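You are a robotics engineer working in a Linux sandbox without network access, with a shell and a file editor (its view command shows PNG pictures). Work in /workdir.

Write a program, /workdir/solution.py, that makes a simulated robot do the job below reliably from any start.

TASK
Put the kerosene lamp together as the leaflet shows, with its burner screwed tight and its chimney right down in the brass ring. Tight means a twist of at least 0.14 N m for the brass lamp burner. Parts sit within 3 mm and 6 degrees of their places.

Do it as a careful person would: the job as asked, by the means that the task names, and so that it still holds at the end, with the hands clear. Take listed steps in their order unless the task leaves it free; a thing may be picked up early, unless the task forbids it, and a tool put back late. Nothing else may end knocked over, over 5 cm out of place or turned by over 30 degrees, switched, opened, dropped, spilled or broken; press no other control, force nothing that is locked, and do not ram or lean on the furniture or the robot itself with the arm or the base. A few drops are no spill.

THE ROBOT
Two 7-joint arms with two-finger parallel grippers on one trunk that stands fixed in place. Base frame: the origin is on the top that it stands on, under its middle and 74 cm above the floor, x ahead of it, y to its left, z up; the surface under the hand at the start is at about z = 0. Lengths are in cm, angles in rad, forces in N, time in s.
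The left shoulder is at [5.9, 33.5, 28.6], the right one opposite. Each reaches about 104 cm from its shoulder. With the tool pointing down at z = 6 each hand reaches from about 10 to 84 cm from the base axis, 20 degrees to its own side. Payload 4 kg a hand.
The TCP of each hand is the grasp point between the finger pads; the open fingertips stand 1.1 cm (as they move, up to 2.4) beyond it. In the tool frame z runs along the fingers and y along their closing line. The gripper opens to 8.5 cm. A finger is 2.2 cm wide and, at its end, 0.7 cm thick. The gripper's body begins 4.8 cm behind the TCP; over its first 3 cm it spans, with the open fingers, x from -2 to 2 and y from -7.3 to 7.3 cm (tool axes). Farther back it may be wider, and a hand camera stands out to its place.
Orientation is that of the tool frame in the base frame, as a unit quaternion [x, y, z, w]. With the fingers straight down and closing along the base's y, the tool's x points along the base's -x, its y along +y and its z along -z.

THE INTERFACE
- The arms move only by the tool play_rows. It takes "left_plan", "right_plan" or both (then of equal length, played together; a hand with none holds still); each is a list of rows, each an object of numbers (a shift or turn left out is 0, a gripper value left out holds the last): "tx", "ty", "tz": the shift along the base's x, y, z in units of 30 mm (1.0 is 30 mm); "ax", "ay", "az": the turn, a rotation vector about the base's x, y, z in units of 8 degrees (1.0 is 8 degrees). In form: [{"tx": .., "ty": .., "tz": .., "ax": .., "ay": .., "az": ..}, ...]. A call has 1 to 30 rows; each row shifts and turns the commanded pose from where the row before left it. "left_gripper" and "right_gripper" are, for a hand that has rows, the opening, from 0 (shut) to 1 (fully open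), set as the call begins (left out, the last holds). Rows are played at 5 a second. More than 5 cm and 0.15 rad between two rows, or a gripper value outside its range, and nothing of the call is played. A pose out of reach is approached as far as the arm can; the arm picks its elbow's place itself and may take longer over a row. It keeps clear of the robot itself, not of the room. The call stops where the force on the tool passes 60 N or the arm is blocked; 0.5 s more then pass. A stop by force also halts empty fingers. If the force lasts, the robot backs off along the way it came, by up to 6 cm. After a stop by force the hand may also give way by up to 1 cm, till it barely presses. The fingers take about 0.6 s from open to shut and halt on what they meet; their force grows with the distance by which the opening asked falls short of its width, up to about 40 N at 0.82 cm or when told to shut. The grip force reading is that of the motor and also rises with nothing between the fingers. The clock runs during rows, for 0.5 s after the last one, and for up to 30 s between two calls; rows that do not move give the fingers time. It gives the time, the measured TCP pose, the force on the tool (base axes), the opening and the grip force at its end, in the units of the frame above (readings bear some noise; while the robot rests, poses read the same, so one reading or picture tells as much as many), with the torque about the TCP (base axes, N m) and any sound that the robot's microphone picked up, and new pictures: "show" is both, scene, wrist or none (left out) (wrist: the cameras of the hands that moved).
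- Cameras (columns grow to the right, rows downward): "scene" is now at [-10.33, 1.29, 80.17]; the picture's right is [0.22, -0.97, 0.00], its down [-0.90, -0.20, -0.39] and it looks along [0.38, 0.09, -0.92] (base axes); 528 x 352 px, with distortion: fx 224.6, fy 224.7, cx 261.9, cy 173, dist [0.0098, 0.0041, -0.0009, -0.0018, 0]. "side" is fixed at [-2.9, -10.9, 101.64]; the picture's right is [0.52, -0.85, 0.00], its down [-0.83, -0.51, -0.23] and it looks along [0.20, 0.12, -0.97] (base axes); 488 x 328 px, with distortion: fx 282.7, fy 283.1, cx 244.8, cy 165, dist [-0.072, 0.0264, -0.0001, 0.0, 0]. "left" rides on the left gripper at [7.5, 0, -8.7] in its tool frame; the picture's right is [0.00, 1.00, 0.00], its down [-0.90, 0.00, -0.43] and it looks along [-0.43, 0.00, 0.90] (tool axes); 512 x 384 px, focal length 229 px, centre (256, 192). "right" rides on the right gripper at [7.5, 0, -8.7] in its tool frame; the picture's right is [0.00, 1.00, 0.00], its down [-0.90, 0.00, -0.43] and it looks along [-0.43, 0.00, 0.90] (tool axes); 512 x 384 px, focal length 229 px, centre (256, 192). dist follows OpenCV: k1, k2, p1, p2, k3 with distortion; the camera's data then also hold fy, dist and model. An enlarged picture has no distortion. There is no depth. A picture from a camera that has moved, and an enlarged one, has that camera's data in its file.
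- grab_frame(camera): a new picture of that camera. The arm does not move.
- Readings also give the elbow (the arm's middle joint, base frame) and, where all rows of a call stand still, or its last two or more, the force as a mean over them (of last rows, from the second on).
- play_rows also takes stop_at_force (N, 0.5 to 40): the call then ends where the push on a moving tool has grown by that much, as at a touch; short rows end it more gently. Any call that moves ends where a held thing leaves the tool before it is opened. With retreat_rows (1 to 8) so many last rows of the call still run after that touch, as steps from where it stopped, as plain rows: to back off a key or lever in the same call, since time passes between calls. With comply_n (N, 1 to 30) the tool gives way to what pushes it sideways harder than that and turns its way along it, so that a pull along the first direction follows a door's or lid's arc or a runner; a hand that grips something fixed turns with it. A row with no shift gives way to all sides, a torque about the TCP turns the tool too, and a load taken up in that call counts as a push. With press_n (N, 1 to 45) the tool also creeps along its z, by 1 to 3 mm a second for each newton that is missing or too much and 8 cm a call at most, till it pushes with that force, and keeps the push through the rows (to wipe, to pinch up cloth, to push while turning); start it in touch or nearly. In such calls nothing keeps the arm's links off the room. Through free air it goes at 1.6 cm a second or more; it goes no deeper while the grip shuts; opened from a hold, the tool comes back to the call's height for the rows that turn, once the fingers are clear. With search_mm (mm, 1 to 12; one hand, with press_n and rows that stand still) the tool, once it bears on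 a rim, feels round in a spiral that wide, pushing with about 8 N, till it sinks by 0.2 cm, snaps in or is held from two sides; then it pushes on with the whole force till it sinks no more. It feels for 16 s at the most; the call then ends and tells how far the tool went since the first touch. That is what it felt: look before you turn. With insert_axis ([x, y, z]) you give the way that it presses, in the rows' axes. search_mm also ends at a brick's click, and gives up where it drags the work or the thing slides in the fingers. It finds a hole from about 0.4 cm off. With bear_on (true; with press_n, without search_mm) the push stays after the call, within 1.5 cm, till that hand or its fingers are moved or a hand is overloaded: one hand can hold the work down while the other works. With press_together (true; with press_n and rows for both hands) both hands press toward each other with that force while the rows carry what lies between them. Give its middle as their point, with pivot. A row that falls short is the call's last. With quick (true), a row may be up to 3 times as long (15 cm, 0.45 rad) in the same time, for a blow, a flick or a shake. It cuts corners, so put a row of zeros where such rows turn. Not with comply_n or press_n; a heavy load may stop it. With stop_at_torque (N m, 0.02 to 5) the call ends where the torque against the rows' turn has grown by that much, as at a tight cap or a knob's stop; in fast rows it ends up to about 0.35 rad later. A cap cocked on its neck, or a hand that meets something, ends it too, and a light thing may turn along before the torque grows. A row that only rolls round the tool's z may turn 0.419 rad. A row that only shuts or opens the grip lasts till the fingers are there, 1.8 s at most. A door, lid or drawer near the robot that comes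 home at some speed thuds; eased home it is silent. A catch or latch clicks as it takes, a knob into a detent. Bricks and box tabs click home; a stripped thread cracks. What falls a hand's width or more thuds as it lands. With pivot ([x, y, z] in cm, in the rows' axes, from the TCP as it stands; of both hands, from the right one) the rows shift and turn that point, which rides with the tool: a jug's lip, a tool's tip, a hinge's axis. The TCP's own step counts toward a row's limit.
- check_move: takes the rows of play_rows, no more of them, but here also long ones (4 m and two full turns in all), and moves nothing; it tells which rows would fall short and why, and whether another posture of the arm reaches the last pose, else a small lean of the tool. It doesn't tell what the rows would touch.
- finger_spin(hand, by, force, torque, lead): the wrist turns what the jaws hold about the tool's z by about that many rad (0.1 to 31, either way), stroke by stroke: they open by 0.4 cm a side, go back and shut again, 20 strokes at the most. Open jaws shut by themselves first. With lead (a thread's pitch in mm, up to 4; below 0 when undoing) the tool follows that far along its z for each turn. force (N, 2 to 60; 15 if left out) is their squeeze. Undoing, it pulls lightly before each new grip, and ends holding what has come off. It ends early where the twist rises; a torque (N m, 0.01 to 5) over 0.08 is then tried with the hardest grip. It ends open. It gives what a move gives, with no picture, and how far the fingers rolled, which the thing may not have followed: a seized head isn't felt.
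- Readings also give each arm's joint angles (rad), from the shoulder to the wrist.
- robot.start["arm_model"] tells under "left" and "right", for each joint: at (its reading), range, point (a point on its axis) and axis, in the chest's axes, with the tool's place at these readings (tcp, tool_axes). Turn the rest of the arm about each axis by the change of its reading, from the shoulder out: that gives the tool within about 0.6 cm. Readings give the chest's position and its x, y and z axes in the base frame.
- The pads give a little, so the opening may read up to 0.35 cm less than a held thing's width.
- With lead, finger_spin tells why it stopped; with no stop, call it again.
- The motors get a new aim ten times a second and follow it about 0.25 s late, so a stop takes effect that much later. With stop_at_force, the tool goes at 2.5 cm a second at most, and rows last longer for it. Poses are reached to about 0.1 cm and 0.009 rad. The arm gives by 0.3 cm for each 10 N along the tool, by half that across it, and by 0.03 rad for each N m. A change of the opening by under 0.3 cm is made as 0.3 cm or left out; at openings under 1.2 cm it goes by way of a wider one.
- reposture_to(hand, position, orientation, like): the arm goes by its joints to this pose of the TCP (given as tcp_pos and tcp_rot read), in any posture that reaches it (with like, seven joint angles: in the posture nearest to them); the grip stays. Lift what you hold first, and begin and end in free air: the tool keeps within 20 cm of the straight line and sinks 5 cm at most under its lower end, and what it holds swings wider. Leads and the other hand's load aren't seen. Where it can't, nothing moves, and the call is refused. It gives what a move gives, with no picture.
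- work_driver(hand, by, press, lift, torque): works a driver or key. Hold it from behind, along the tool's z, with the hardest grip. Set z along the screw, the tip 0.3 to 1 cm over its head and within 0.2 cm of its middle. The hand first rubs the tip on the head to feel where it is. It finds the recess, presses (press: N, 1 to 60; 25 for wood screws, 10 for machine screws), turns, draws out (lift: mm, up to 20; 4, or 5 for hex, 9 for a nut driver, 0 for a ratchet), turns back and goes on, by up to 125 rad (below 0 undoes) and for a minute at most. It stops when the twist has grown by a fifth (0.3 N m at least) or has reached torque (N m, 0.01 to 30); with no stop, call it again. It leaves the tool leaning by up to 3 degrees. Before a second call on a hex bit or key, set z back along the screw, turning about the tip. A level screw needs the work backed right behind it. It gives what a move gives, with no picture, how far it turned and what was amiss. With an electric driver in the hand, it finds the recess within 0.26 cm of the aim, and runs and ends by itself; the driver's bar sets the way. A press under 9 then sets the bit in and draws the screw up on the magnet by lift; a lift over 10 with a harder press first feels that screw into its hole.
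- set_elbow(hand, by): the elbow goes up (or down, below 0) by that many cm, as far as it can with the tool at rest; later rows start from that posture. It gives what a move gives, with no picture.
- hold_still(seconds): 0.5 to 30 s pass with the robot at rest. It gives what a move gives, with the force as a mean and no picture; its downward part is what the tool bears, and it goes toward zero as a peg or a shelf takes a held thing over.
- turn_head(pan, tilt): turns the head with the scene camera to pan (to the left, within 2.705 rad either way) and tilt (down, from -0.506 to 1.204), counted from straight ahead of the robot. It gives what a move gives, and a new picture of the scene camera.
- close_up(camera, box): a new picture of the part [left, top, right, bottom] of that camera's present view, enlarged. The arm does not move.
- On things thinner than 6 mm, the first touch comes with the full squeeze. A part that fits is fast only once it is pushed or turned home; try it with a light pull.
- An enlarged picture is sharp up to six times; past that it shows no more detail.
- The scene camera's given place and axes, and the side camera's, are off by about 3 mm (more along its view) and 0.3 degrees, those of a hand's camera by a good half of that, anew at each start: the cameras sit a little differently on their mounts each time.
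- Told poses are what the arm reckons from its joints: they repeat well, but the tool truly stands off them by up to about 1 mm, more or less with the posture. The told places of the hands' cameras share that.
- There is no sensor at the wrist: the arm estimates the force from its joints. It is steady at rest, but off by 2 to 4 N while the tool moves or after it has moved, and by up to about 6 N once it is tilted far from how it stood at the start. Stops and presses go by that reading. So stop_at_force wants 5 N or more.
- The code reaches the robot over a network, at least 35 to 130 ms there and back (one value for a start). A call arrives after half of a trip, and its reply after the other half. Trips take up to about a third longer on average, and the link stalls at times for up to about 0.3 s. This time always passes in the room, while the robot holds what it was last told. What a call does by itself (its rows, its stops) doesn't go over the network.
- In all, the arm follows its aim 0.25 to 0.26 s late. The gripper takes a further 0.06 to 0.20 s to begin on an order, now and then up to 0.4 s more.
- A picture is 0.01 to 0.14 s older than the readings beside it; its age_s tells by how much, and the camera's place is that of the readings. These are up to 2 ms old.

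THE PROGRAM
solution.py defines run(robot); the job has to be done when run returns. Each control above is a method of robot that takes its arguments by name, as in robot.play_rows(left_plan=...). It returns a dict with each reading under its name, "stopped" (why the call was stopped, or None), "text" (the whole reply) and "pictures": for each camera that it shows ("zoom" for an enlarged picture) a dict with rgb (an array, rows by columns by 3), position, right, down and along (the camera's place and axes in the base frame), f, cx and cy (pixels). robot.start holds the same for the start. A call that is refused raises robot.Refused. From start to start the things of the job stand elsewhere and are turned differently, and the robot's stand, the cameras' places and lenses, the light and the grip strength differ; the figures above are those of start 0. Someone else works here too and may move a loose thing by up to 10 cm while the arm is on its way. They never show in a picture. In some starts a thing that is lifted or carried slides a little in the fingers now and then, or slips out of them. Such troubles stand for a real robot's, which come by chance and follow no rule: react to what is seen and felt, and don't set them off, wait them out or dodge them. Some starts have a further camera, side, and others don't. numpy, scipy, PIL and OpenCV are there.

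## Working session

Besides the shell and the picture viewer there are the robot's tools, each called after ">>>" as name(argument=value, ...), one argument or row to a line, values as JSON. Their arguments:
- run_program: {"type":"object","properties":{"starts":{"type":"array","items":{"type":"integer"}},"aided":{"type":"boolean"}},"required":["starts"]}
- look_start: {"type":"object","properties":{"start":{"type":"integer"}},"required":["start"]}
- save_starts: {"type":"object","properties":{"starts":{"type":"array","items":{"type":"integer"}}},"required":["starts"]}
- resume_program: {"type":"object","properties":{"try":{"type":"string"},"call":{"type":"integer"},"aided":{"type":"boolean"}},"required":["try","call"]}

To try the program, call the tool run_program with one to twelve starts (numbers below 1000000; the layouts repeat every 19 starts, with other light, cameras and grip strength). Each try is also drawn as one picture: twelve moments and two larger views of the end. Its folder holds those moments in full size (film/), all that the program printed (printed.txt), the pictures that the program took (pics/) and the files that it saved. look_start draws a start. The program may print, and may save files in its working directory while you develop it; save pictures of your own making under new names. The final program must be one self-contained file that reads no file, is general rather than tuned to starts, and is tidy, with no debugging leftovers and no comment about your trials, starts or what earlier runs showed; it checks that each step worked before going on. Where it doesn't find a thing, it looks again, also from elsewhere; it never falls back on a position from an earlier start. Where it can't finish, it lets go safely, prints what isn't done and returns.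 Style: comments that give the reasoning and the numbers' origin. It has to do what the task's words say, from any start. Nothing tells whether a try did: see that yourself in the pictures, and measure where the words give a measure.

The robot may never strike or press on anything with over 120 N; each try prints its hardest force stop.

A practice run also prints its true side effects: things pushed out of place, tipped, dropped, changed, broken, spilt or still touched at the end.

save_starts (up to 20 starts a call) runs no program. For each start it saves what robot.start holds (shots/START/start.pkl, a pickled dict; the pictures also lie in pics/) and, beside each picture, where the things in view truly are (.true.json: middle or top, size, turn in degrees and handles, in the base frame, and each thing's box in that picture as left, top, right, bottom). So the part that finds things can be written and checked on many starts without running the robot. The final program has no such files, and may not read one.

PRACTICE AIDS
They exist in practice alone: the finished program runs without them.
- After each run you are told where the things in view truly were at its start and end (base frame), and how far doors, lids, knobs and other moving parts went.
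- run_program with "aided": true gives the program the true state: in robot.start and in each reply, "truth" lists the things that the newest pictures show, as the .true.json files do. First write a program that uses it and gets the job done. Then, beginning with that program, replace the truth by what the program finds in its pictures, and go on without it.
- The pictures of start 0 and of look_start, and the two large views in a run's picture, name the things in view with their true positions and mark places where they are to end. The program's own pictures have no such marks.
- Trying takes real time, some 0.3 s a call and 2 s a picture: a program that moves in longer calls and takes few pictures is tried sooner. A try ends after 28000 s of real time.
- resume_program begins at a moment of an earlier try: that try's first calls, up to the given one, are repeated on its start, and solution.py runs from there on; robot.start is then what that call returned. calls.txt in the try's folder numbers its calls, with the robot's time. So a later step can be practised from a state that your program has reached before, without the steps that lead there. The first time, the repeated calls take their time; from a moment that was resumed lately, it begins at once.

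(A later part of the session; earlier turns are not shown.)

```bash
        axes = tool_axes(yaws)
        tcp = grip_pose(BURNER, Pose(self.world.pose[BASE].at(BURNER_HOME), UP), axes, BURNER.floor)
        for hand in HANDS:
            cost = self.world.rate(hand, tcp, axes, BURNER.opening, (BASE,))
            cost += 0.1 * self.world.arms[hand].posture(tcp, axes)[0][:, 6] ** 2
            for count in (32, 24, 12):
                worst = np.lib.stride_tricks.sliding_window_view(cost, count).max(1)
                choices.append((worst.min() - 0.05 * count, hand, yaws[worst.argmin() + count - 1], 0.1 * (count - 1)))
        cost, hand, yaw, angle = min(choices)
        if not np.isfinite(cost):
            raise Trouble("no hand has room to turn the burner")
        return hand, yaw, angle


# ---------------------------------------------------------------- the job

PRESS = 15.0                 # holds the lamp by its friction on the table, up to about 0.3 N m
TWIST = 0.18                 # the 0.14 N m asked for, and a margin for the reading
THREAD = 0.2 / (2 * np.pi)   # cm that the burner sinks for each rad
FREE_THREAD = 18.2           # the thread has three turns; this much of it runs freely
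ATTEMPTS = 12                # at one part; righting one that is upside down takes three


class Job:
    def __init__(self, robot):
        self.world = World({hand: Arm(robot.start, hand) for hand in HANDS})
        self.body = Body(robot, self.world)
        self.eyes = Eyes(self.body, self.world)
        self.planner = Planner(self.world, self.eyes.mounts)
        self.load = None
        self.tried = []          # (hand, axes) of the grips tried on the present part
        self.busy = None         # the hand that worked last
        self.tight = False

    def survey(self, needed):
        """Find whatever isn't placed, from further viewpoints until all is found."""
        world, held = self.world, self.load and self.load.part
        missing = [part for part in SOUGHT if part not in (*world.pose, *world.fitted, held)]
        cameras = ["scene", *HANDS] if self.busy is None else [self.busy, "scene", other(self.busy)]
        missing = self.eyes.find(missing, cameras)
        for outward in (0.0, 0.8, -0.6, 1.4):
            for hand in HANDS:
                if missing and not (self.load and self.load.hand == hand):
                    self.body.park(hand, outward * world.arms[hand].side)
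                    missing = self.eyes.find(missing, [hand, "scene"])
        for part in set(missing) & set(needed):
            self.eyes.touched |= {part} - {BASE}  # it may have been knocked over
            raise Trouble(f"the {part.name} is nowhere to be seen")

    def holding(self):
        # The pads give by up to 0.35 cm, and a part may have slid to where it is narrower.
        return -0.8 < self.body.gap(self.load.hand) - self.load.part.width < 0.45

    def check_grip(self):
        if not self.holding():
            raise Trouble(f"the jaws stand at {self.body.gap(self.load.hand):.1f} cm, not at the part's width")

    def pick(self, part):
        body, world = self.body, self.world
        axes, planned = self.planner.picking(part, self.tried)
        hand = self.busy = planned.hand
        self.tried.append((hand, axes))
        floor, top = world.support(part)[1], world.pose[part].top(part)

        def grip():
            """The TCP for the part as it was last seen, with the closing line across it."""
            nonlocal axes
            pose = world.pose[part]
            if abs(pose.axis[2]) <= 0.97:
                axes = turn(UP, np.arctan((pose.axis @ axes[:, 1]) / (pose.axis @ np.cross(axes[:, 1], UP)))) @ axes
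            return grip_pose(part, pose, axes, floor)

        # Look on arriving and again from close by: the part may have been moved meanwhile.
        body.travel(hand, hover(grip(), axes, max(CARRY, top + 4)), axes, opening=part.opening)
        self.eyes.confirm(hand, part)
        body.move(hand, hover(grip(), axes, top + 1.3), axes=axes)
        self.eyes.confirm(hand, part)
        tcp = grip()
        if np.linalg.norm(hover(tcp, axes, top + 1.3) - body.pose(hand)[0]) > 0.3:
            body.move(hand, hover(tcp, axes, top + 1.3), axes=axes)
        self.eyes.touched.add(part)
        if body.feel(hand, tcp - body.pose(hand)[0], 0.5):
            raise Trouble(f"the fingers met something beside the {part.name}")
        body.jaws(hand, 0)
        pose = world.pose.pop(part)
        self.load = Load.gripped(hand, part, pose, *body.pose(hand), planned.for_lamp)
        self.load.foot[1] = 0.0  # the pads have centred it
        self.eyes.last[part] = pose
        self.check_grip()
        body.move(hand, tcp + UP * (CARRY - (pose.foot[2] if pose.axis[2] > 0.9 else 0)))
        self.check_grip()

    def measure_load(self):
        """See how the part sits in the fingers by now."""
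        self.check_grip()
        load, (tcp, axes) = self.load, self.body.pose(self.load.hand)
        seen = self.eyes.held(load.hand, load.part, load.pose(tcp, axes))
        if seen.score > SURE:
            self.load = Load.gripped(load.hand, load.part, seen, tcp, axes, load.for_lamp)
        return seen.score > SURE

    def release(self):
        load, self.load = self.load, None
        self.body.jaws(load.hand, load.part.opening)
        tcp, axes = self.body.pose(load.hand)
        pose = load.pose(tcp, axes)
        self.body.rise(load.hand, max(CARRY, pose.top(load.part) + 2.5) + tip_drop(axes, load.part.opening))
        return pose

    def set_aside(self):
        """Put the load on the table, upright if the grip allows, to be gripped anew."""
        body, hand, part = self.body, self.load.hand, self.load.part
        self.measure_load()
        spot, axes = self.planner.putting_down(self.load, heading(body.pose(hand)[1]))

        def over_spot(height):
            """The TCP that has the part, or the fingers if they are lower, at this height."""
            pose = self.load.pose(np.zeros(3), axes)
            lowest = min(-Pose(-pose.foot, -pose.axis).top(part), -tip_drop(axes, part.width))
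            return spot - pose.at(part.tips + BITE) * [1, 1, 0] + UP * (height - lowest)

        body.travel(hand, over_spot(CARRY), axes, part)
        self.measure_load()
        body.move(hand, over_spot(1.2))
        body.feel(hand, -2.2 * UP, 0.2)
        self.eyes.last[part] = self.release()

    def set_on_lamp(self):
        body, world, hand, part = self.body, self.world, self.load.hand, self.load.part
        cost, axes = self.planner.placing(self.load, heading(body.pose(hand)[1]))
        if not np.isfinite(cost) or abs(self.load.slant()) > part.max_slant + 0.15:
            self.load.for_lamp = False
            raise Trouble(f"this grip won't get the {part.name} onto the lamp")
        body.travel(hand, self.planner.over_lamp(self.load, axes)[0], axes, part)
        # One camera measures both load and lamp from one pose, so the error of its mount cancels.
        if not self.measure_load():
            self.load.for_lamp = False
            raise Trouble(f"the {part.name} can't be made out between the fingers")
        axes = body.pose(hand)[1]
        if (axes @ self.load.axis)[2] < np.cos(0.15):
            raise Trouble(f"the {part.name} has swung in the fingers")
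        self.eyes.confirm(hand, BASE)
        axes = righting(axes @ self.load.axis) @ axes
        _, above, seat = self.planner.over_lamp(self.load, axes)
        # Go on until the seat is felt, unless the fingers would meet the lamp first.
        drop = max(part.floor + 0.15 + tip_drop(axes, part.width) - seat[2], -0.8)
        if drop > part.catch:
            self.load.for_lamp = False
            raise Trouble(f"the {part.name} has slid too deep into the fingers")
        body.move(hand, above, seat + UP * (world.lamp_top() + 0.8 - part.seat), axes=axes)
        self.check_grip()
        touched = body.feel(hand, seat + UP * drop - body.pose(hand)[0], 0.2)
        high = body.pose(hand)[0][2] - seat[2]
        if touched and high > min(part.catch, max(drop, 0.6) + 0.3):
            raise Trouble(f"the {part.name} stops {high:.1f} cm over its seat")
        if not touched and not self.eyes.lamp_under(hand, part, part.seat + max(high, 0)):
            raise Trouble(f"the lamp isn't under the {part.name}")
        self.release()
        if not self.eyes.seated(hand, part):
            raise Trouble(f"the {part.name} doesn't sit on its seat")
        world.fitted[part] = part.seat

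    def stroke(self, hand, angle, pace, press):
        """Grip the knurl, press, turn clockwise and let go; returns the angle and the twist held."""
        body, count = self.body, int(np.ceil(angle / pace))
        before = heading(body.pose(hand)[1])
        body.jaws(hand, 0)
        if abs(body.gap(hand) - BURNER.width) > 0.4:
            raise Trouble("the jaws don't find the burner's knurl")
        body.play(hand, [STILL] * 2 + [(np.zeros(3), -UP * angle / count)] * count, press_n=press)
        # The torque reading drifts by as much as is asked for, so take its fall on letting go.
        held = body.now[hand + "_torque"][2]
        body.jaws(hand, BURNER.opening)
        return (before - heading(body.pose(hand)[1]) + 0.5) % (2 * np.pi) - 0.5, held - body.now[hand + "_torque"][2]

    def sight_burner(self, hand, bias=np.zeros(3)):
        """The burner's foot, seen between the open fingers; bias is the camera's, in the tool frame."""
        world, shift = self.world, self.body.pose(hand)[1] @ bias
        guess = Pose(world.pose[BASE].foot * [1, 1, 0] + UP * world.fitted[BURNER] + shift, UP)
        seen = fit(self.eyes.zoom(hand, guess.at(2.4), 3.8), self.eyes.shape(BURNER), guess, 1.2, 0.3, 0.01)
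        if seen.score < SURE:
            raise Trouble("the burner isn't between the fingers")
        foot = seen.at(2.4) - UP * 2.4 - shift
        world.pose[BASE].foot = foot * [1, 1, 0]
        return foot

    def screw(self):
        """Screw the burner down. The hand presses as it turns, or the lamp would turn along."""
        body, world = self.body, self.world
        hand, yaw, reach = self.planner.strokes()
        self.busy, axes = hand, tool_axes(yaw - reach)

        def knurl():
            foot = world.pose[BASE].foot * [1, 1, 0] + UP * world.fitted[BURNER]
            return grip_pose(BURNER, Pose(foot, UP), axes, BURNER.floor)

        body.travel(hand, hover(knurl(), axes, CARRY), axes, opening=BURNER.opening)
        self.eyes.confirm(hand, BASE)
        body.move(hand, knurl() + UP * 3.6, axes=axes)
        if body.feel(hand, knurl() - body.pose(hand)[0], 0.5):
            raise Trouble("the fingers met something beside the burner")
        # The hand has to turn about the lamp's own axis. Two looks from opposite sides show how
        # far the camera is off, since that error turns with the tool.
        first, first_axes = self.sight_burner(hand), body.pose(hand)[1]
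        body.roll(hand, reach)
        start, axes = self.sight_burner(hand), body.pose(hand)[1]
        bias = np.append(np.linalg.solve((axes - first_axes)[:2, :2], (start - first)[:2]), 0)
        turned = begun = (BURNER.seat - world.fitted[BURNER]) / THREAD
        twists, press = [], PRESS
        for count in range(30):
            free = FREE_THREAD - turned
            # Long strokes while the thread runs freely; then short ones, which can't spin the lamp far.
            angle, pace = (min(free, reach), 0.2) if free > 0.5 else (0.25 if twists and twists[-1] >= TWIST else 0.45, 0.06)
            body.roll(hand, max(angle - reach + (yaw - heading(body.pose(hand)[1]) + 0.5) % (2 * np.pi) - 0.5, 0))
            # A thread that is slow to take shows in the height, which is seen to 0.1 cm or 3 rad.
            turned = min(turned, begun + (start - self.sight_burner(hand, bias))[2] / THREAD + 3.2)
            world.fitted[BURNER] = max(BURNER.seat - turned * THREAD, BURNER_HOME)
            if count >= 6 and turned < 5:
                world.pose[BURNER] = Pose(world.pose[BASE].at(world.fitted.pop(BURNER)), UP)
                raise Trouble("the thread doesn't take")
            body.move(hand, knurl(), axes=tool_axes(heading(body.pose(hand)[1])))
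            angle, twist = self.stroke(hand, angle, pace, press)
            turned += angle
            twists += [twist] if free <= 0.5 else []
            if len(twists) >= 2 and min(twists[-2:]) >= TWIST:
                world.fitted[BURNER], self.tight = BURNER_HOME, True
                self.sight_burner(hand, bias)
                return body.rise(hand, CARRY + 2.4)
            if len(twists) >= 2 and min(twists[-2:]) > 0.1 and twist < TWIST:
                press = min(press + 3, 30)  # the lamp slips on the table too soon
        raise Trouble("the burner turns and turns without getting tight")

    def withdraw(self):
        """After a trouble: take stock of the grip, and get both hands clear."""
        if self.load and not self.holding():
            load, self.load = self.load, None
            self.body.jaws(load.hand, load.part.opening)
        elif self.busy and not self.load and self.body.gap(self.busy) < 3.3:
            self.body.jaws(self.busy, BURNER.opening)
        if self.busy:
            hanging = self.load.part.tips if self.load else 0
            self.body.rise(self.busy, max(CARRY + hanging + 2.5, 26))

    def done(self, part):
        return part in self.world.fitted and self.tight

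    def work_on(self, part):
        self.tried, trouble = [], None
        for _ in range(ATTEMPTS):
            try:
                if trouble:
                    self.withdraw()
                trouble = None
                self.survey((BASE, part))
                if part not in self.world.fitted:
                    if self.load is None:
                        self.pick(part)
                    if not self.load.for_lamp:
                        self.set_aside()
                        self.tried = []
                        continue
                    self.set_on_lamp()
                if not self.tight:
                    self.screw()
                return
            except Trouble as error:
                trouble = error
                print(f"{part.name}: {trouble}")
        raise Trouble(f"the {part.name} could not be fitted")

    def do(self):
        # The hands may start over the leaflet, and in the head's way.
        for hand in HANDS:
            self.body.rise(hand, 42)
        self.eyes.room()
        for hand in sorted(HANDS, key=lambda hand: abs(self.body.pose(hand)[0][1])):
            self.body.park(hand)
        self.eyes.room()
        for part in ORDER:
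            self.work_on(part)
            for hand in HANDS:
                if abs(self.body.joints(hand)[2]) > 1.0 or part is CHIMNEY:
                    self.body.park(hand)


def run(robot):
    job = Job(robot)
    try:
        job.do()
    except Trouble as trouble:
        print("Not done:", trouble)
E
python - <<'E'
import pickle,json,glob,numpy as np
from scipy.spatial.transform import Rotation
np.set_printoptions(precision=2,suppress=True)
for i in range(0,19,2):
    s=pickle.load(open(f'/workdir/shots/{i}/start.pkl','rb'));p=s['pictures']['left'];ax=Rotation.from_quat(s['left_tcp_rot']).as_matrix()
    T={}
    for f in glob.glob(f'/workdir/shots/{i}/**/*.true.json',recursive=True):
        d=json.load(open(f));d=d if isinstance(d,list) else d.get('things',d)
        for t in d:T[t['name']]=t
    h=[t for k,t in T.items() if 'holder' in k][0];a=np.radians(h['yaw']);R=np.array([[np.cos(a),-np.sin(a)],[np.sin(a),np.cos(a)]])
    print(i,(np.array(p['position'])-s['left_tcp_pos'])@ax,p['f'],p['rgb'].shape,s['pictures']['scene']['rgb'].shape,[(np.array(T[k]['centre'][:2])-h['centre'][:2])@R for k in('brass lamp burner','lamp wick') if k in T],h['size'])
E
```

```text
0 [ 7.53  0.01 -8.8 ] 229.0 (384, 512, 3) (352, 528, 3) [array([-3.03, -0.02]), array([3.03, 0.02])] [12.0, 6.0, 3.0]
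2 [ 7.52  0.01 -8.89] 229.0 (384, 512, 3) (352, 528, 3) [array([-2.97,  0.02]), array([ 2.97, -0.02])] [12.0, 6.0, 3.0]
4 [ 7.5   0.01 -8.83] 229.0 (384, 512, 3) (352, 528, 3) [array([-2.95, -0.04]), array([ 3.  , -0.05])] [12.0, 6.0, 3.0]Traceback (most recent call last):
  File "<stdin>", line 10, in <module>
IndexError: list index out of range
```

```bash
cd /workdir && ls dev tmp && wc -l dev/p*.py && cat dev/mk.sh && cat dev/p1_model.py
```

```text
dev:
base.py
e1.py
e2.py
e3.py
e4.py
e5.py
e6.py
fake_eyes.py
hooks.py
mk.sh
old
p1_model.py
p2_body.py
p3a_fit.py
p3b_eyes.py
p3b_search.py
p4_job.py
profiles.py
s0.py
t.py

tmp:
a.png
b.png
calib.py
calls.py
data.py
mont.py
offplan.py
rel.py
t_room.py
t_search.py
top.py
v1.py
vis.py
  333 dev/p1_model.py
  207 dev/p2_body.py
  212 dev/p3a_fit.py
  248 dev/p3b_eyes.py
   57 dev/p3b_search.py
  419 dev/p4_job.py
    6 dev/profiles.py
 1482 total
#!/bin/bash
cd /workdir/dev; cat "$@" > /workdir/solution.py
"""Put the kerosene lamp together: burner, wick, ring, dome and chimney, in the leaflet's order.

Lengths are in cm, angles in rad, forces in N, and places in the robot's base frame.
"""
from dataclasses import dataclass, replace

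import cv2
import numpy as np
from scipy import ndimage
from scipy.spatial.transform import Rotation, Slerp

UP = np.array([0.0, 0.0, 1.0])
HANDS = ("left", "right")


class Trouble(Exception):
    """A step did not work; the message says what was seen or felt."""


def other(hand):
    return HANDS[1 - HANDS.index(hand)]


def unit(v):
    return v / np.maximum(np.linalg.norm(v, axis=-1, keepdims=True), 1e-9)


def turn(axis, angle):
    """Rotation matrices about one axis, for one angle or an array of them."""
    angle = np.asarray(angle, float)
    vectors = angle.reshape(-1, 1) * np.asarray(axis, float)
    return Rotation.from_rotvec(vectors).as_matrix().reshape(angle.shape + (3, 3))


def turn_between(a, b):
    """The rotation vector that takes orientation a to b."""
    return Rotation.from_matrix(b @ a.T).as_rotvec()


def righting(axis):
    """The shortest rotation that makes this axis upright."""
    normal = np.cross(axis, UP)
    return turn(unit(normal), np.arctan2(np.linalg.norm(normal), axis[2]))


def tool_axes(yaw, lean=0.0):
    """Fingers down, the camera looking along the heading yaw, the fingers leant that way.

    The lean is about the closing line, so the pads stay upright and hold a round part squarely.
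    """
    return turn(UP, yaw) @ turn([0, -1, 0], lean) @ np.diag([-1.0, 1.0, -1.0])


def heading(axes):
    """The yaw of a tool, read from its closing line."""
    return np.arctan2(-axes[0, 1], axes[1, 1])


def slant(axes, axis=UP):
    """The lean that the tool has when this axis of a part is upright."""
    return np.arctan2(-axes[..., 0] @ axis, -axes[..., 2] @ axis)


def wrap(angle):
    return (angle + np.pi) % (2 * np.pi) - np.pi


def fingertip(gap):
    """How far the fingertips stand beyond the TCP: 1.1 cm open, 2.4 cm shut, on a 5.7 cm link."""
    return np.sqrt(5.715 ** 2 - (gap / 2 - 0.6) ** 2) - 3.283


# ---------------------------------------------------------------- the parts

@dataclass(eq=False)
class Part:
    """A turned part. Its sizes are measured in enlarged pictures and with the jaws."""
    name: str
    profile: list            # corners of its section: radius, height, 1 where an edge shows
    rest: float = 0.0        # height of its foot where it stands at first
    seat: float = 0.0        # height of its foot on the lamp
    catch: float = 0.0       # this far over its seat it is already captive, and may be let go
    floor: float = 7.0       # on the lamp the fingertips have to stay above this
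    width: float = 0.0       # that the jaws read when they hold it
    tips: float = 0.0        # height of the fingertips over its foot
    opening: float = 0.0     # of the jaws on their way down
    max_slant: float = 0.55  # of the tool to its axis, when it is set on the lamp

    def __post_init__(self):
        self.profile = np.array(self.profile, float)
        self.radius, self.height = self.profile[:, :2].max(0)


BASE = Part("base", [
    (0, 0, 0), (4.6, 0, 0), (4.6, 0.5, 0), (2.5, 1.5, 0), (4.8, 4.5, 0), (4.2, 5.9, 0), (1.68, 7.0, 0),
    (1.7, 8.07, 1), (1.6, 8.2, 1), (1.3, 8.2, 1), (1.15, 8.04, 1), (1.12, 7.0, 0), (0, 7.0, 0)])
BURNER = Part("burner", [
    (0.45, 0, 0), (1.08, 0, 0), (1.08, 0.7, 0), (1.86, 0.75, 1), (1.8, 1.9, 1), (1.2, 1.9, 1), (1.2, 2.64, 1),
    (1.05, 2.8, 1), (0.75, 2.8, 1), (0.75, 4.1, 1), (0.59, 4.1, 1), (0.44, 3.9, 1)],
    rest=2.3, seat=8.15, catch=0.25, width=3.75, tips=0.9, opening=6.0)
WICK = Part("wick", [
    (0, 0, 0), (0.4, 0.24, 1), (0.4, 5.8, 0), (0.67, 5.8, 1), (0.67, 6.92, 1), (0.4, 7.0, 1), (0.4, 7.5, 0),
    (0.31, 7.6, 1), (0, 7.6, 0)],
    rest=0.6, seat=5.8, catch=3.5, floor=11.6, width=1.35, tips=5.3, opening=3.6, max_slant=0.9)
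RING = Part("ring", [
    (1.28, 0, 1), (2.76, 0, 1), (2.89, 1.9, 1), (2.73, 1.9, 1), (2.55, 1.5, 0), (2.55, 0.3, 0), (1.24, 0.28, 1)],
    seat=9.4, catch=0.85, width=5.7, tips=0.3, opening=8.0, max_slant=0.5)
# The dome is held on its straight skirt, and let go before the fingers get into the ring.
DOME = Part("dome", [
    (1.25, 0.12, 1), (1.37, 0, 1), (1.6, 0, 1), (1.6, 1.5, 1), (1.45, 2.4, 0), (1.05, 3.2, 1), (0.82, 3.2, 1),
    (1.2, 2.3, 0), (1.25, 1.5, 0)],
    seat=9.7, catch=1.9, floor=11.3, width=3.15, tips=0.65, opening=5.4, max_slant=0.2)
CHIMNEY = Part("chimney", [
    (2.5, 0, 0), (2.5, 1.7, 0), (3.42, 4.7, 0), (3.47, 6.0, 0), (3.34, 7.02, 1), (3.23, 7.13, 1), (2.33, 10.0, 0),
    (1.9, 12.0, 0), (1.95, 13.58, 0), (2.0, 13.58, 1), (2.0, 14.0, 1), (1.69, 14.0, 1), (1.5, 0, 0)],
    seat=9.7, catch=0.8, width=3.85, tips=11.7, opening=6.6, max_slant=0.5)
ORDER = (BURNER, WICK, RING, DOME, CHIMNEY)

BURNER_HOME = 7.5            # the burner's foot when its knurl bears on the neck
HOLDER = (6.0, 3.0, 3.0)     # half length, half width and height of the block for burner and wick
HOLES = 6.0                  # between the two holes in it
LEAFLET = (21.0, 19.3, 26.5)  # half width, depth and height of the board on its stand
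LEAFLET_LEAN = np.radians(30)
CARRY = 15.5                 # clears the tallest loose thing, wherever someone may put it
BITE = 0.9                   # how far the fingertips reach past the middle of a grip


@dataclass
class Pose:
    """The middle of a part's foot, its axis, and the share of its edges that a picture bore out."""
    foot: np.ndarray
    axis: np.ndarray
    score: float = 0.0

    def at(self, height):
        return self.foot + self.axis * height

    def top(self, part):
        """Height of the part's highest point."""
        r, z, _ = part.profile.T
        return self.foot[2] + (z * self.axis[2] + r * np.linalg.norm(self.axis[:2])).max()


def lowest_corner(axes):
    """From the middle of a fingertip to its lowest corner; it is 2.2 cm wide, less the rounding."""
    return -0.9 * np.sign(np.round(axes[..., 2:, 0], 2)) * axes[..., 0]


def tip_drop(axes, gap):
    """How far the fingers reach below the TCP."""
    return -(fingertip(gap) * axes[..., 2] + lowest_corner(axes))[..., 2]


def grip_pose(part, pose, axes, floor):
    """The TCP that puts the pads on the part's grip band, drawn back as far as the floor demands."""
    band, along = pose.at(part.tips + BITE), axes[..., 2]
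    corner = BITE * along + lowest_corner(axes)
    lack = np.maximum(floor + 0.2 - (band + corner)[..., 2:], 0)
    return band + corner * lack / corner[..., 2:] + along * (BITE - fingertip(part.width))


# ---------------------------------------------------------------- the arms

FINGERS = 6                  # so many of an arm's spheres are fingers, which may come down to the table
MAX_ROLL = 2.75              # 0.3 short of the wrist's stop, as the elbow may be off its top


class Arm:
    """Shoulder, elbow and wrist as ball, hinge and ball; true to 2 mm, enough to plan with."""

    def __init__(self, start, hand):
        model = start["arm_model"][hand]
        points, axes = np.array(model["point"]), unit(np.array(model["axis"]))
        tcp = np.array(model["tcp"])
        for i in range(6, -1, -1):  # undo each joint's reading: the arm then points straight up
            back = turn(axes[i], -model["at"][i])
            points[i + 1:] = (points[i + 1:] - points[i]) @ back.T + points[i]
            axes[i + 1:] = axes[i + 1:] @ back.T
            tcp = back @ (tcp - points[i]) + points[i]
        self.sign = np.sign(axes[range(7), [2, 1, 2, 1, 2, 1, 2]])
        self.shoulder = np.append(points[0, :2], points[1, 2]) + start["chest position"]
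        self.links = np.diff([points[1, 2], points[3, 2], points[5, 2], tcp[2]])
        self.limits = np.array(model["range"])
        self.side = np.sign(self.shoulder[1])

    def forward(self, joints):
        """Elbow, wrist, TCP and tool axes for joint angles."""
        angles = joints * self.sign
        axes, place, places = np.eye(3), self.shoulder, []
        for i in range(7):
            axes = axes @ turn([0, i % 2, 1 - i % 2], angles[..., i])
            if i % 2:
                place = place + axes[..., 2] * self.links[i // 2]
                places.append(place)
        return (*places, axes @ np.diag([-1.0, -1.0, 1.0]))

    def posture(self, tcp, axes):
        """Joint angles with the elbow on top, and their least room to a limit (below 0: no reach)."""
        upper, fore, hand = self.links
        reach = tcp - hand * axes[..., 2] - self.shoulder
        span = np.linalg.norm(reach, axis=-1)
        elbow = np.arccos(np.clip((span ** 2 - upper ** 2 - fore ** 2) / (2 * upper * fore), -1, 1))
        swing = np.arctan2(reach[..., 1], reach[..., 0])
        lift = np.arccos(reach[..., 2] / span) - np.arctan2(fore * np.sin(elbow), upper + fore * np.cos(elbow))
        forearm = turn(UP, swing) @ turn([0, 1, 0], lift + elbow)
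        rest = np.swapaxes(forearm, -1, -2) @ axes @ np.diag([-1.0, -1.0, 1.0])
        twist = np.arctan2(rest[..., 1, 2], rest[..., 0, 2])
        bend = np.arccos(np.clip(rest[..., 2, 2], -1, 1))
        roll = np.arctan2(rest[..., 2, 1], -rest[..., 2, 0])
        joints = np.stack([swing, lift, 0 * lift, elbow, twist, bend, roll], -1) * self.sign
        room = np.minimum(joints - self.limits[:, 0], self.limits[:, 1] - joints)
        # Keep off a stretched elbow and a straight or folded-over wrist, where small moves need
        # wide swings. The roll's own limit is left to the caller.
        return joints, np.min([room[..., :6].min(-1), elbow - 0.4, bend - 0.15, 1.5 - np.abs(twist)], axis=0)

    def spheres(self, joints, gap):
        """Centres and radii of spheres that cover fingers, gripper, camera, wrist and forearm."""
        elbow, wrist, tcp, axes = self.forward(joints)
        tip, y = fingertip(gap), gap / 2
        pairs = [(0, y + 0.5, tip - 0.9, 1.15), (0, y + 0.8, tip - 2.4, 1.3), (0, y + 1.3, tip - 4.3, 1.6),
                 (0, min(y + 2.4, 5.3), -4.3, 2.1), (0, 5.1, -6.8, 2.5), (0, 2.0, -7.3, 2.9),
                 (0, 2.6, -10.5, 3.6), (7.7, 1.0, -10.0, 2.9)]
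        local = np.array([(x, s * y, z, r) for x, y, z, r in pairs for s in (-1, 1)]
                         + [(5.0, 0, -13.0, 3.0)] + [(0, 0, z, 5.0) for z in (-14.5, -19, -23.5, -28)])
        on_hand = tcp[..., None, :] + local[:, :3] @ np.swapaxes(axes, -1, -2)
        on_arm = wrist[..., None, :] + np.linspace(0, 1, 6)[:, None] * (elbow - wrist)[..., None, :]
        return np.concatenate([on_hand, on_arm], -2), np.append(local[:, 3], [6.0] * 6)


# ---------------------------------------------------------------- room to move

def outside(*beyond):
    """The distance to a body, from the distances beyond its faces; below 0 inside it."""
    return np.linalg.norm(np.maximum(beyond, 0), axis=0) + np.minimum(np.max(beyond, axis=0), 0)


def seen_from(points, place):
    """The coordinates of points in the frame of a thing with this x, y and heading."""
    return np.moveaxis((points - [place[0], place[1], 0]) @ turn(UP, place[2]), -1, 0)


def to_cylinder(points, place, radius, top):
    return outside(np.linalg.norm(points[..., :2] - place[:2], axis=-1) - radius, points[..., 2] - top)


def to_rod(points, a, b, radius):
    a, line = np.asarray(a, float), np.subtract(b, a)
    share = np.clip((points - a) @ line / (line @ line), 0, 1)
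    return np.linalg.norm(points - a - share[..., None] * line, axis=-1) - radius


def to_part(points, part, pose):
    height = (points - pose.foot) @ pose.axis
    beside = np.linalg.norm(np.cross(points - pose.foot, pose.axis), axis=-1)
    return outside(beside - part.radius, np.abs(height - part.height / 2) - part.height / 2)


def to_holder(points, holder):
    along, across, z = seen_from(points, holder)
    return outside(np.abs(along) - HOLDER[0], np.abs(across) - HOLDER[1], z - HOLDER[2])


def to_leaflet(points, leaflet):
    """Distance to the wedge under the board; leaflet is its lower edge's middle and heading."""
    half, depth, height = LEAFLET
    back, across, z = seen_from(points, leaflet)
    face = z * np.sin(LEAFLET_LEAN) - back * np.cos(LEAFLET_LEAN)
    return outside(np.max([face, z - height, back - depth, -back], axis=0), np.abs(across) - half)


class World:
    """What is known of the table and the things on it."""

    def __init__(self, arms):
        self.arms = arms
        self.table = None        # outline of the top
        self.leaflet = None      # x, y and heading
        self.holder = None       # likewise
        self.pose = {}           # of the base, and of each part that is loose
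        self.fitted = {}         # the parts on the lamp, in order, with the heights of their feet

    def stack(self):
        """The lamp as it now stands: pairs of a part and the height of its foot."""
        return [(BASE, 0.0), *self.fitted.items()]

    def lamp_top(self):
        return max(z + part.height for part, z in self.stack())

    def over_table(self, place):
        """How far a place lies inside the table's edge."""
        return cv2.pointPolygonTest(self.table, (float(place[0]), float(place[1])), True)

    def support(self, part):
        """What a loose part rests on, and the height that the fingertips have to stay above."""
        middle = self.pose[part].at(part.height / 2)
        if middle[2] > BASE.height and np.linalg.norm((middle - self.pose[BASE].foot)[:2]) < BASE.radius:
            return BASE, part.floor
        if middle[2] > HOLDER[2] and self.holder is not None and to_holder(middle * [1, 1, 0], self.holder) < 0:
            return HOLDER, HOLDER[2]
        return None, 0.0

    def distance(self, points, skip=()):
        """Distance from points to the nearest thing, leaving out those in skip."""
        # The head's stand: a foot with a bracket, and a pole that leans back to the head.
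        near = [to_cylinder(points, np.array([-1.0, 0.0]), 6.5, 10.0),
                to_rod(points, (-3, 0, 8), (-12, 0, 72), 3.5), to_rod(points, (-14, 0, 80), (-12, 0, 80), 10.0)]
        near += [to_cylinder(points, arm.shoulder, 5.8, arm.shoulder[2] + 6) for arm in self.arms.values()]
        near += [to_part(points, part, pose) for part, pose in self.pose.items() if part not in skip]
        if self.leaflet is not None:
            near.append(to_leaflet(points, self.leaflet))
        if self.holder is not None and HOLDER not in skip:
            near.append(to_holder(points, self.holder))
        if BASE in self.pose and BASE not in skip:
            # The handle reaches 8.2 cm from the axis, and may point any way.
            foot = self.pose[BASE].foot
            near.append(to_cylinder(points, foot, 8.2, 6.6))
            near += [to_cylinder(points, foot, part.radius, z + part.height) for part, z in self.fitted.items()]
        return np.min(near, axis=0)

    def clearance(self, hand, joints, gap, skip=()):
        centres, radii = self.arms[hand].spheres(joints, gap)
        # The other arm can be swung aside, all but its upper arm, which stays about upright.
        column = to_cylinder(centres, self.arms[other(hand)].shoulder, 6.5, 75.0)
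        free = np.minimum(self.distance(centres, skip), column) - radii
        return np.minimum(free.min(-1), 2 * (centres[..., 2] - radii)[..., FINGERS:].min(-1))

    def rate(self, hand, tcp, axes, gap, skip=()):
        """A cost for tool poses: low with room all round and at the joints, infinite if barred."""
        joints, room = self.arms[hand].posture(tcp, axes)
        room = np.minimum(room, MAX_ROLL - np.abs(joints[..., 6]))
        free = self.clearance(hand, joints, gap, skip)
        cost = np.clip(1 - room / 0.3, 0, 1) ** 2 + 3 * np.clip(1 - free / 4.0, 0, 2) ** 2
        return np.where((room > 0.03) & (free > 0.2), cost, np.inf)
```

```bash
cd /workdir && cat dev/p2_body.py
```

```text
# ---------------------------------------------------------------- moving

STILL = (np.zeros(3), np.zeros(3))


def eased(leg):
    """Poses along leg(s), s from 0 to 1, that start and end gently and keep to the rows' limits."""
    tcp, axes = leg(np.linspace(0, 1, 21))
    shift = np.linalg.norm(np.diff(tcp, axis=0), axis=1).max() * 20
    angle = Rotation.from_matrix(axes[1:] @ np.swapaxes(axes[:-1], 1, 2)).magnitude().max() * 20
    if shift < 0.01 and angle < 0.001:
        return []
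    # Mid-way the easing runs at 1.5 times its mean pace; a row may be 5 cm and 0.15 rad at most.
    s = np.linspace(0, 1, int(np.ceil(1.5 * max(shift / 4.2, angle / 0.135))) + 2)[1:]
    return list(zip(*leg(s * s * (3 - 2 * s))))


def straight(tcp, axes, new_tcp, new_axes):
    """A leg along a straight line, with the shortest turn."""
    turning = Slerp([0, 1], Rotation.from_matrix([axes, new_axes]))
    return lambda s: (tcp + np.outer(s, new_tcp - tcp), turning(s).as_matrix())


class Body:
    """The robot's controls and its latest readings."""

    def __init__(self, robot, world):
        self.robot, self.world = robot, world
        self.now = dict(robot.start)

    def call(self, control, **arguments):
        reply = getattr(self.robot, control)(**arguments)
        self.now.update(reply)
        return reply

    def pose(self, hand):
        return np.array(self.now[hand + "_tcp_pos"]), Rotation.from_quat(self.now[hand + "_tcp_rot"]).as_matrix()

    def gap(self, hand):
        return self.now[hand + "_finger_gap"]

    def joints(self, hand):
        return np.array(self.now[hand + "_joint angles"])

    def play(self, hand, steps, opening=None, **options):
        """Play steps of (shift, rotation vector); returns why they were stopped, or None."""
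        if opening is not None:
            options[hand + "_gripper"] = float(opening / 8.5)
        rows = [dict(zip(("tx", "ty", "tz", "ax", "ay", "az"), map(float, [*shift / 3, *spin / np.radians(8)])))
                for shift, spin in steps]
        for first in range(0, len(rows), 30):
            stopped = self.call("play_rows", **{hand + "_plan": rows[first:first + 30]}, **options)["stopped"]
            if stopped:
                return stopped
        return None

    def follow(self, hand, poses, **options):
        """Go through the poses from where the tool is read to be, which also takes up its sag."""
        poses = [self.pose(hand)] + poses
        return self.play(hand, [(b[0] - a[0], turn_between(a[1], b[1])) for a, b in zip(poses, poses[1:])], **options)

    def run(self, hand, legs, opening=None):
        """Follow legs through free air, and make sure of arriving."""
        poses = [pose for leg in legs for pose in eased(leg)]
        if not poses:
            return
        stopped = self.follow(hand, poses, opening=opening)
        tcp, axes = self.pose(hand)
        short = np.linalg.norm(poses[-1][0] - tcp) + 10 * np.linalg.norm(turn_between(axes, poses[-1][1]))
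        if stopped or short > 1.5:
            raise Trouble(f"the {hand} hand stopped on its way: {stopped or 'out of reach'}")

    def move(self, hand, *places, axes=None):
        """Go in straight lines through these places."""
        poses = [self.pose(hand)]
        poses += [(place, poses[0][1] if axes is None else axes) for place in places]
        self.run(hand, [straight(*a, *b) for a, b in zip(poses, poses[1:])])

    def rise(self, hand, height):
        tcp = self.pose(hand)[0]
        if tcp[2] < height - 0.2:
            self.move(hand, np.append(tcp[:2], height))

    def feel(self, hand, shift, pace=0.3):
        """Shift the tool by pace cm a row until it touches something; tells whether it did."""
        count = int(np.ceil(np.linalg.norm(shift) / pace))
        # The force reading is off by up to 4 N in motion, so 7 N is the least that is sure.
        stopped = self.play(hand, [(shift / count, np.zeros(3))] * count, stop_at_force=7)
        if stopped and "left the tool" in stopped:
            raise Trouble(stopped)
        return bool(stopped)

    def roll(self, hand, angle):
        """Turn an upright tool on the spot; such rows may be 0.42 rad each."""
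        count = int(abs(angle) / 0.35) + 1
        if abs(angle) > 0.01 and (stopped := self.play(hand, [(np.zeros(3), UP * angle / count)] * count)):
            raise Trouble(f"the {hand} hand can't turn: {stopped}")

    def jaws(self, hand, opening):
        """Set the opening in cm, and wait for the fingers."""
        self.play(hand, [STILL], opening)

    def arc(self, hand, tcp, axes, new_tcp, new_axes, bulge):
        """A leg round the shoulder that turns the way the wrist's stop allows."""
        arm = self.world.arms[hand]
        out = np.array([tcp, new_tcp])[:, :2] - arm.shoulder[:2]
        radius, bearing = np.linalg.norm(out, axis=1), np.arctan2(out[:, 1], out[:, 0])
        swing = bearing[1] - bearing[0]
        roll = (arm.posture(new_tcp, new_axes)[0][6] - self.joints(hand)[6]) * arm.sign[6]
        yaw = heading(axes), heading(new_axes)
        spin = swing - roll + wrap(yaw[1] - yaw[0] - swing + roll)
        leaning = Slerp([0, 1], Rotation.from_matrix([turn(UP, -yaw[0]) @ axes, turn(UP, -yaw[1]) @ new_axes]))

        def leg(s):
            r = np.interp(s, [0, 1], radius) + bulge * np.sin(np.pi * s)
            way = bearing[0] + s * swing
            places = np.c_[arm.shoulder[0] + r * np.cos(way), arm.shoulder[1] + r * np.sin(way),
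                           np.interp(s, [0, 1], [tcp[2], new_tcp[2]])]
            return places, turn(UP, yaw[0] + s * spin) @ leaning(s).as_matrix()
        return leg

    def whole_arm(self, hand, joints):
        """Spheres that cover an arm from its shoulder on."""
        arm = self.world.arms[hand]
        centres, radii = arm.spheres(joints, 8.5)
        upper = arm.shoulder + np.linspace(0, 1, 6)[:, None] * (centres[..., -1:, :] - arm.shoulder)
        return np.concatenate([centres, upper], -2), np.append(radii, [6.0] * 6)

    def between_arms(self, hand, joints, other_joints):
        """The least distance between this arm, in any of these postures, and the other one."""
        centres, radii = self.whole_arm(hand, joints)
        others, other_radii = self.whole_arm(other(hand), other_joints)
        apart = np.linalg.norm(centres[..., None, :] - others, axis=-1) - radii[:, None] - other_radii
        return apart.min()

    def route(self, hand, tcp, axes, load=None):
        """The lowest and most direct legs to a pose that leave room; load is a part that is held."""
        arm, (start, start_axes) = self.world.arms[hand], self.pose(hand)
        found = []
        for height, bulge in [(h, b) for h in (0, 26, 34, 42, 48) for b in (0, 7, -7, 14, -14)]:
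            first, last = [np.append(p[:2], max(p[2], height)) for p in (start, tcp)]
            legs = (straight(start, start_axes, first, start_axes),
                    self.arc(hand, first, start_axes, last, axes, bulge), straight(last, axes, tcp, axes))
            places, turns = map(np.concatenate, zip(*[way(np.linspace(0, 1, n)) for way, n in zip(legs, (6, 30, 6))]))
            joints, room = arm.posture(places, turns)
            free = self.world.clearance(hand, joints, self.gap(hand))
            if load:
                hanging = places[:, None] - np.outer(np.linspace(0, load.tips + 2.5, 5), UP)
                free = np.minimum(free, self.world.distance(hanging).min(1) - load.radius + 2.5)
            # Neither end can be changed, so they set what is asked of the way between them.
            lack = min(4.0, free[0], free[-1]) - free.min() + 50 * (min(0.03, room[0]) - min(0.03, room.min()))
            found.append((max(lack, 0.3) + 0.01 * (height + 1.5 * abs(bulge)), free.min(), legs, joints))
            if found[-1][0] <= 0.3:
                break
        _, free, legs, joints = min(found, key=lambda way: way[0])
        if free < -0.5:
            raise Trouble(f"the {hand} hand has no free way")
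        return legs, joints

    def travel(self, hand, tcp, axes, load=None, opening=None, ask_room=True):
        """Go to a pose over the things, with the other arm out of the way."""
        legs, joints = self.route(hand, tcp, axes, load)
        if ask_room:
            self.make_room(hand, joints)
        self.run(hand, legs, opening)

    def parking(self, hand, bearing, radius=31.0):
        """A pose well over the leaflet, with the wrist at mid-roll and the camera on the outside."""
        place = self.world.arms[hand].shoulder + radius * np.array([np.cos(bearing), np.sin(bearing), 0])
        return np.append(place[:2], 42.0), tool_axes(bearing + np.pi)

    def park_choices(self, hand):
        """Parking poses that are safe, each with its joint angles."""
        for bearing in np.arange(-1.6, 1.61, 0.2):
            for radius in (27.0, 35.0, 45.0):
                pose = self.parking(hand, bearing, radius)
                joints = self.world.arms[hand].posture(*pose)[0]
                # Past the table's edge there may be a wall; the camera stands out by 10.6 cm.
                if self.world.over_table(pose[0]) > 8 and self.world.clearance(hand, joints, 8.5) > 3:
                    yield pose, joints

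    def park(self, hand, bearing=0.0):
        """Take an empty hand up, as nearly as may be at this bearing from its shoulder."""
        swing = bearing * self.world.arms[hand].sign[0]
        pose, joints = min(self.park_choices(hand), key=lambda choice: abs(choice[1][0] - swing) + abs(choice[1][1]))
        self.travel(hand, *pose)
        # The arm drifts from the planned posture as it works. Here the upper arm stands upright,
        # so it turns back on the spot.
        if abs(self.joints(hand)[2]) > 0.4:
            try:
                self.call("reposture_to", hand=hand, position=pose[0].tolist(), like=joints.tolist(),
                          orientation=Rotation.from_matrix(pose[1]).as_quat().tolist())
            except self.robot.Refused:
                pass  # the drifted posture will do

    def make_room(self, hand, joints):
        """Swing the other arm aside if this one would come near it in any of these postures."""
        idle = other(hand)
        present = self.between_arms(hand, joints, self.joints(idle))
        if present > 6:
            return
        choices = [(self.between_arms(hand, joints, parked), parked, pose) for pose, parked in self.park_choices(idle)]
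        apart, _, pose = max(choices, key=lambda choice: min(choice[0], 14.0) - abs(choice[1][0]))
        if apart > present + 1:
            self.travel(idle, *pose, ask_room=False)
```

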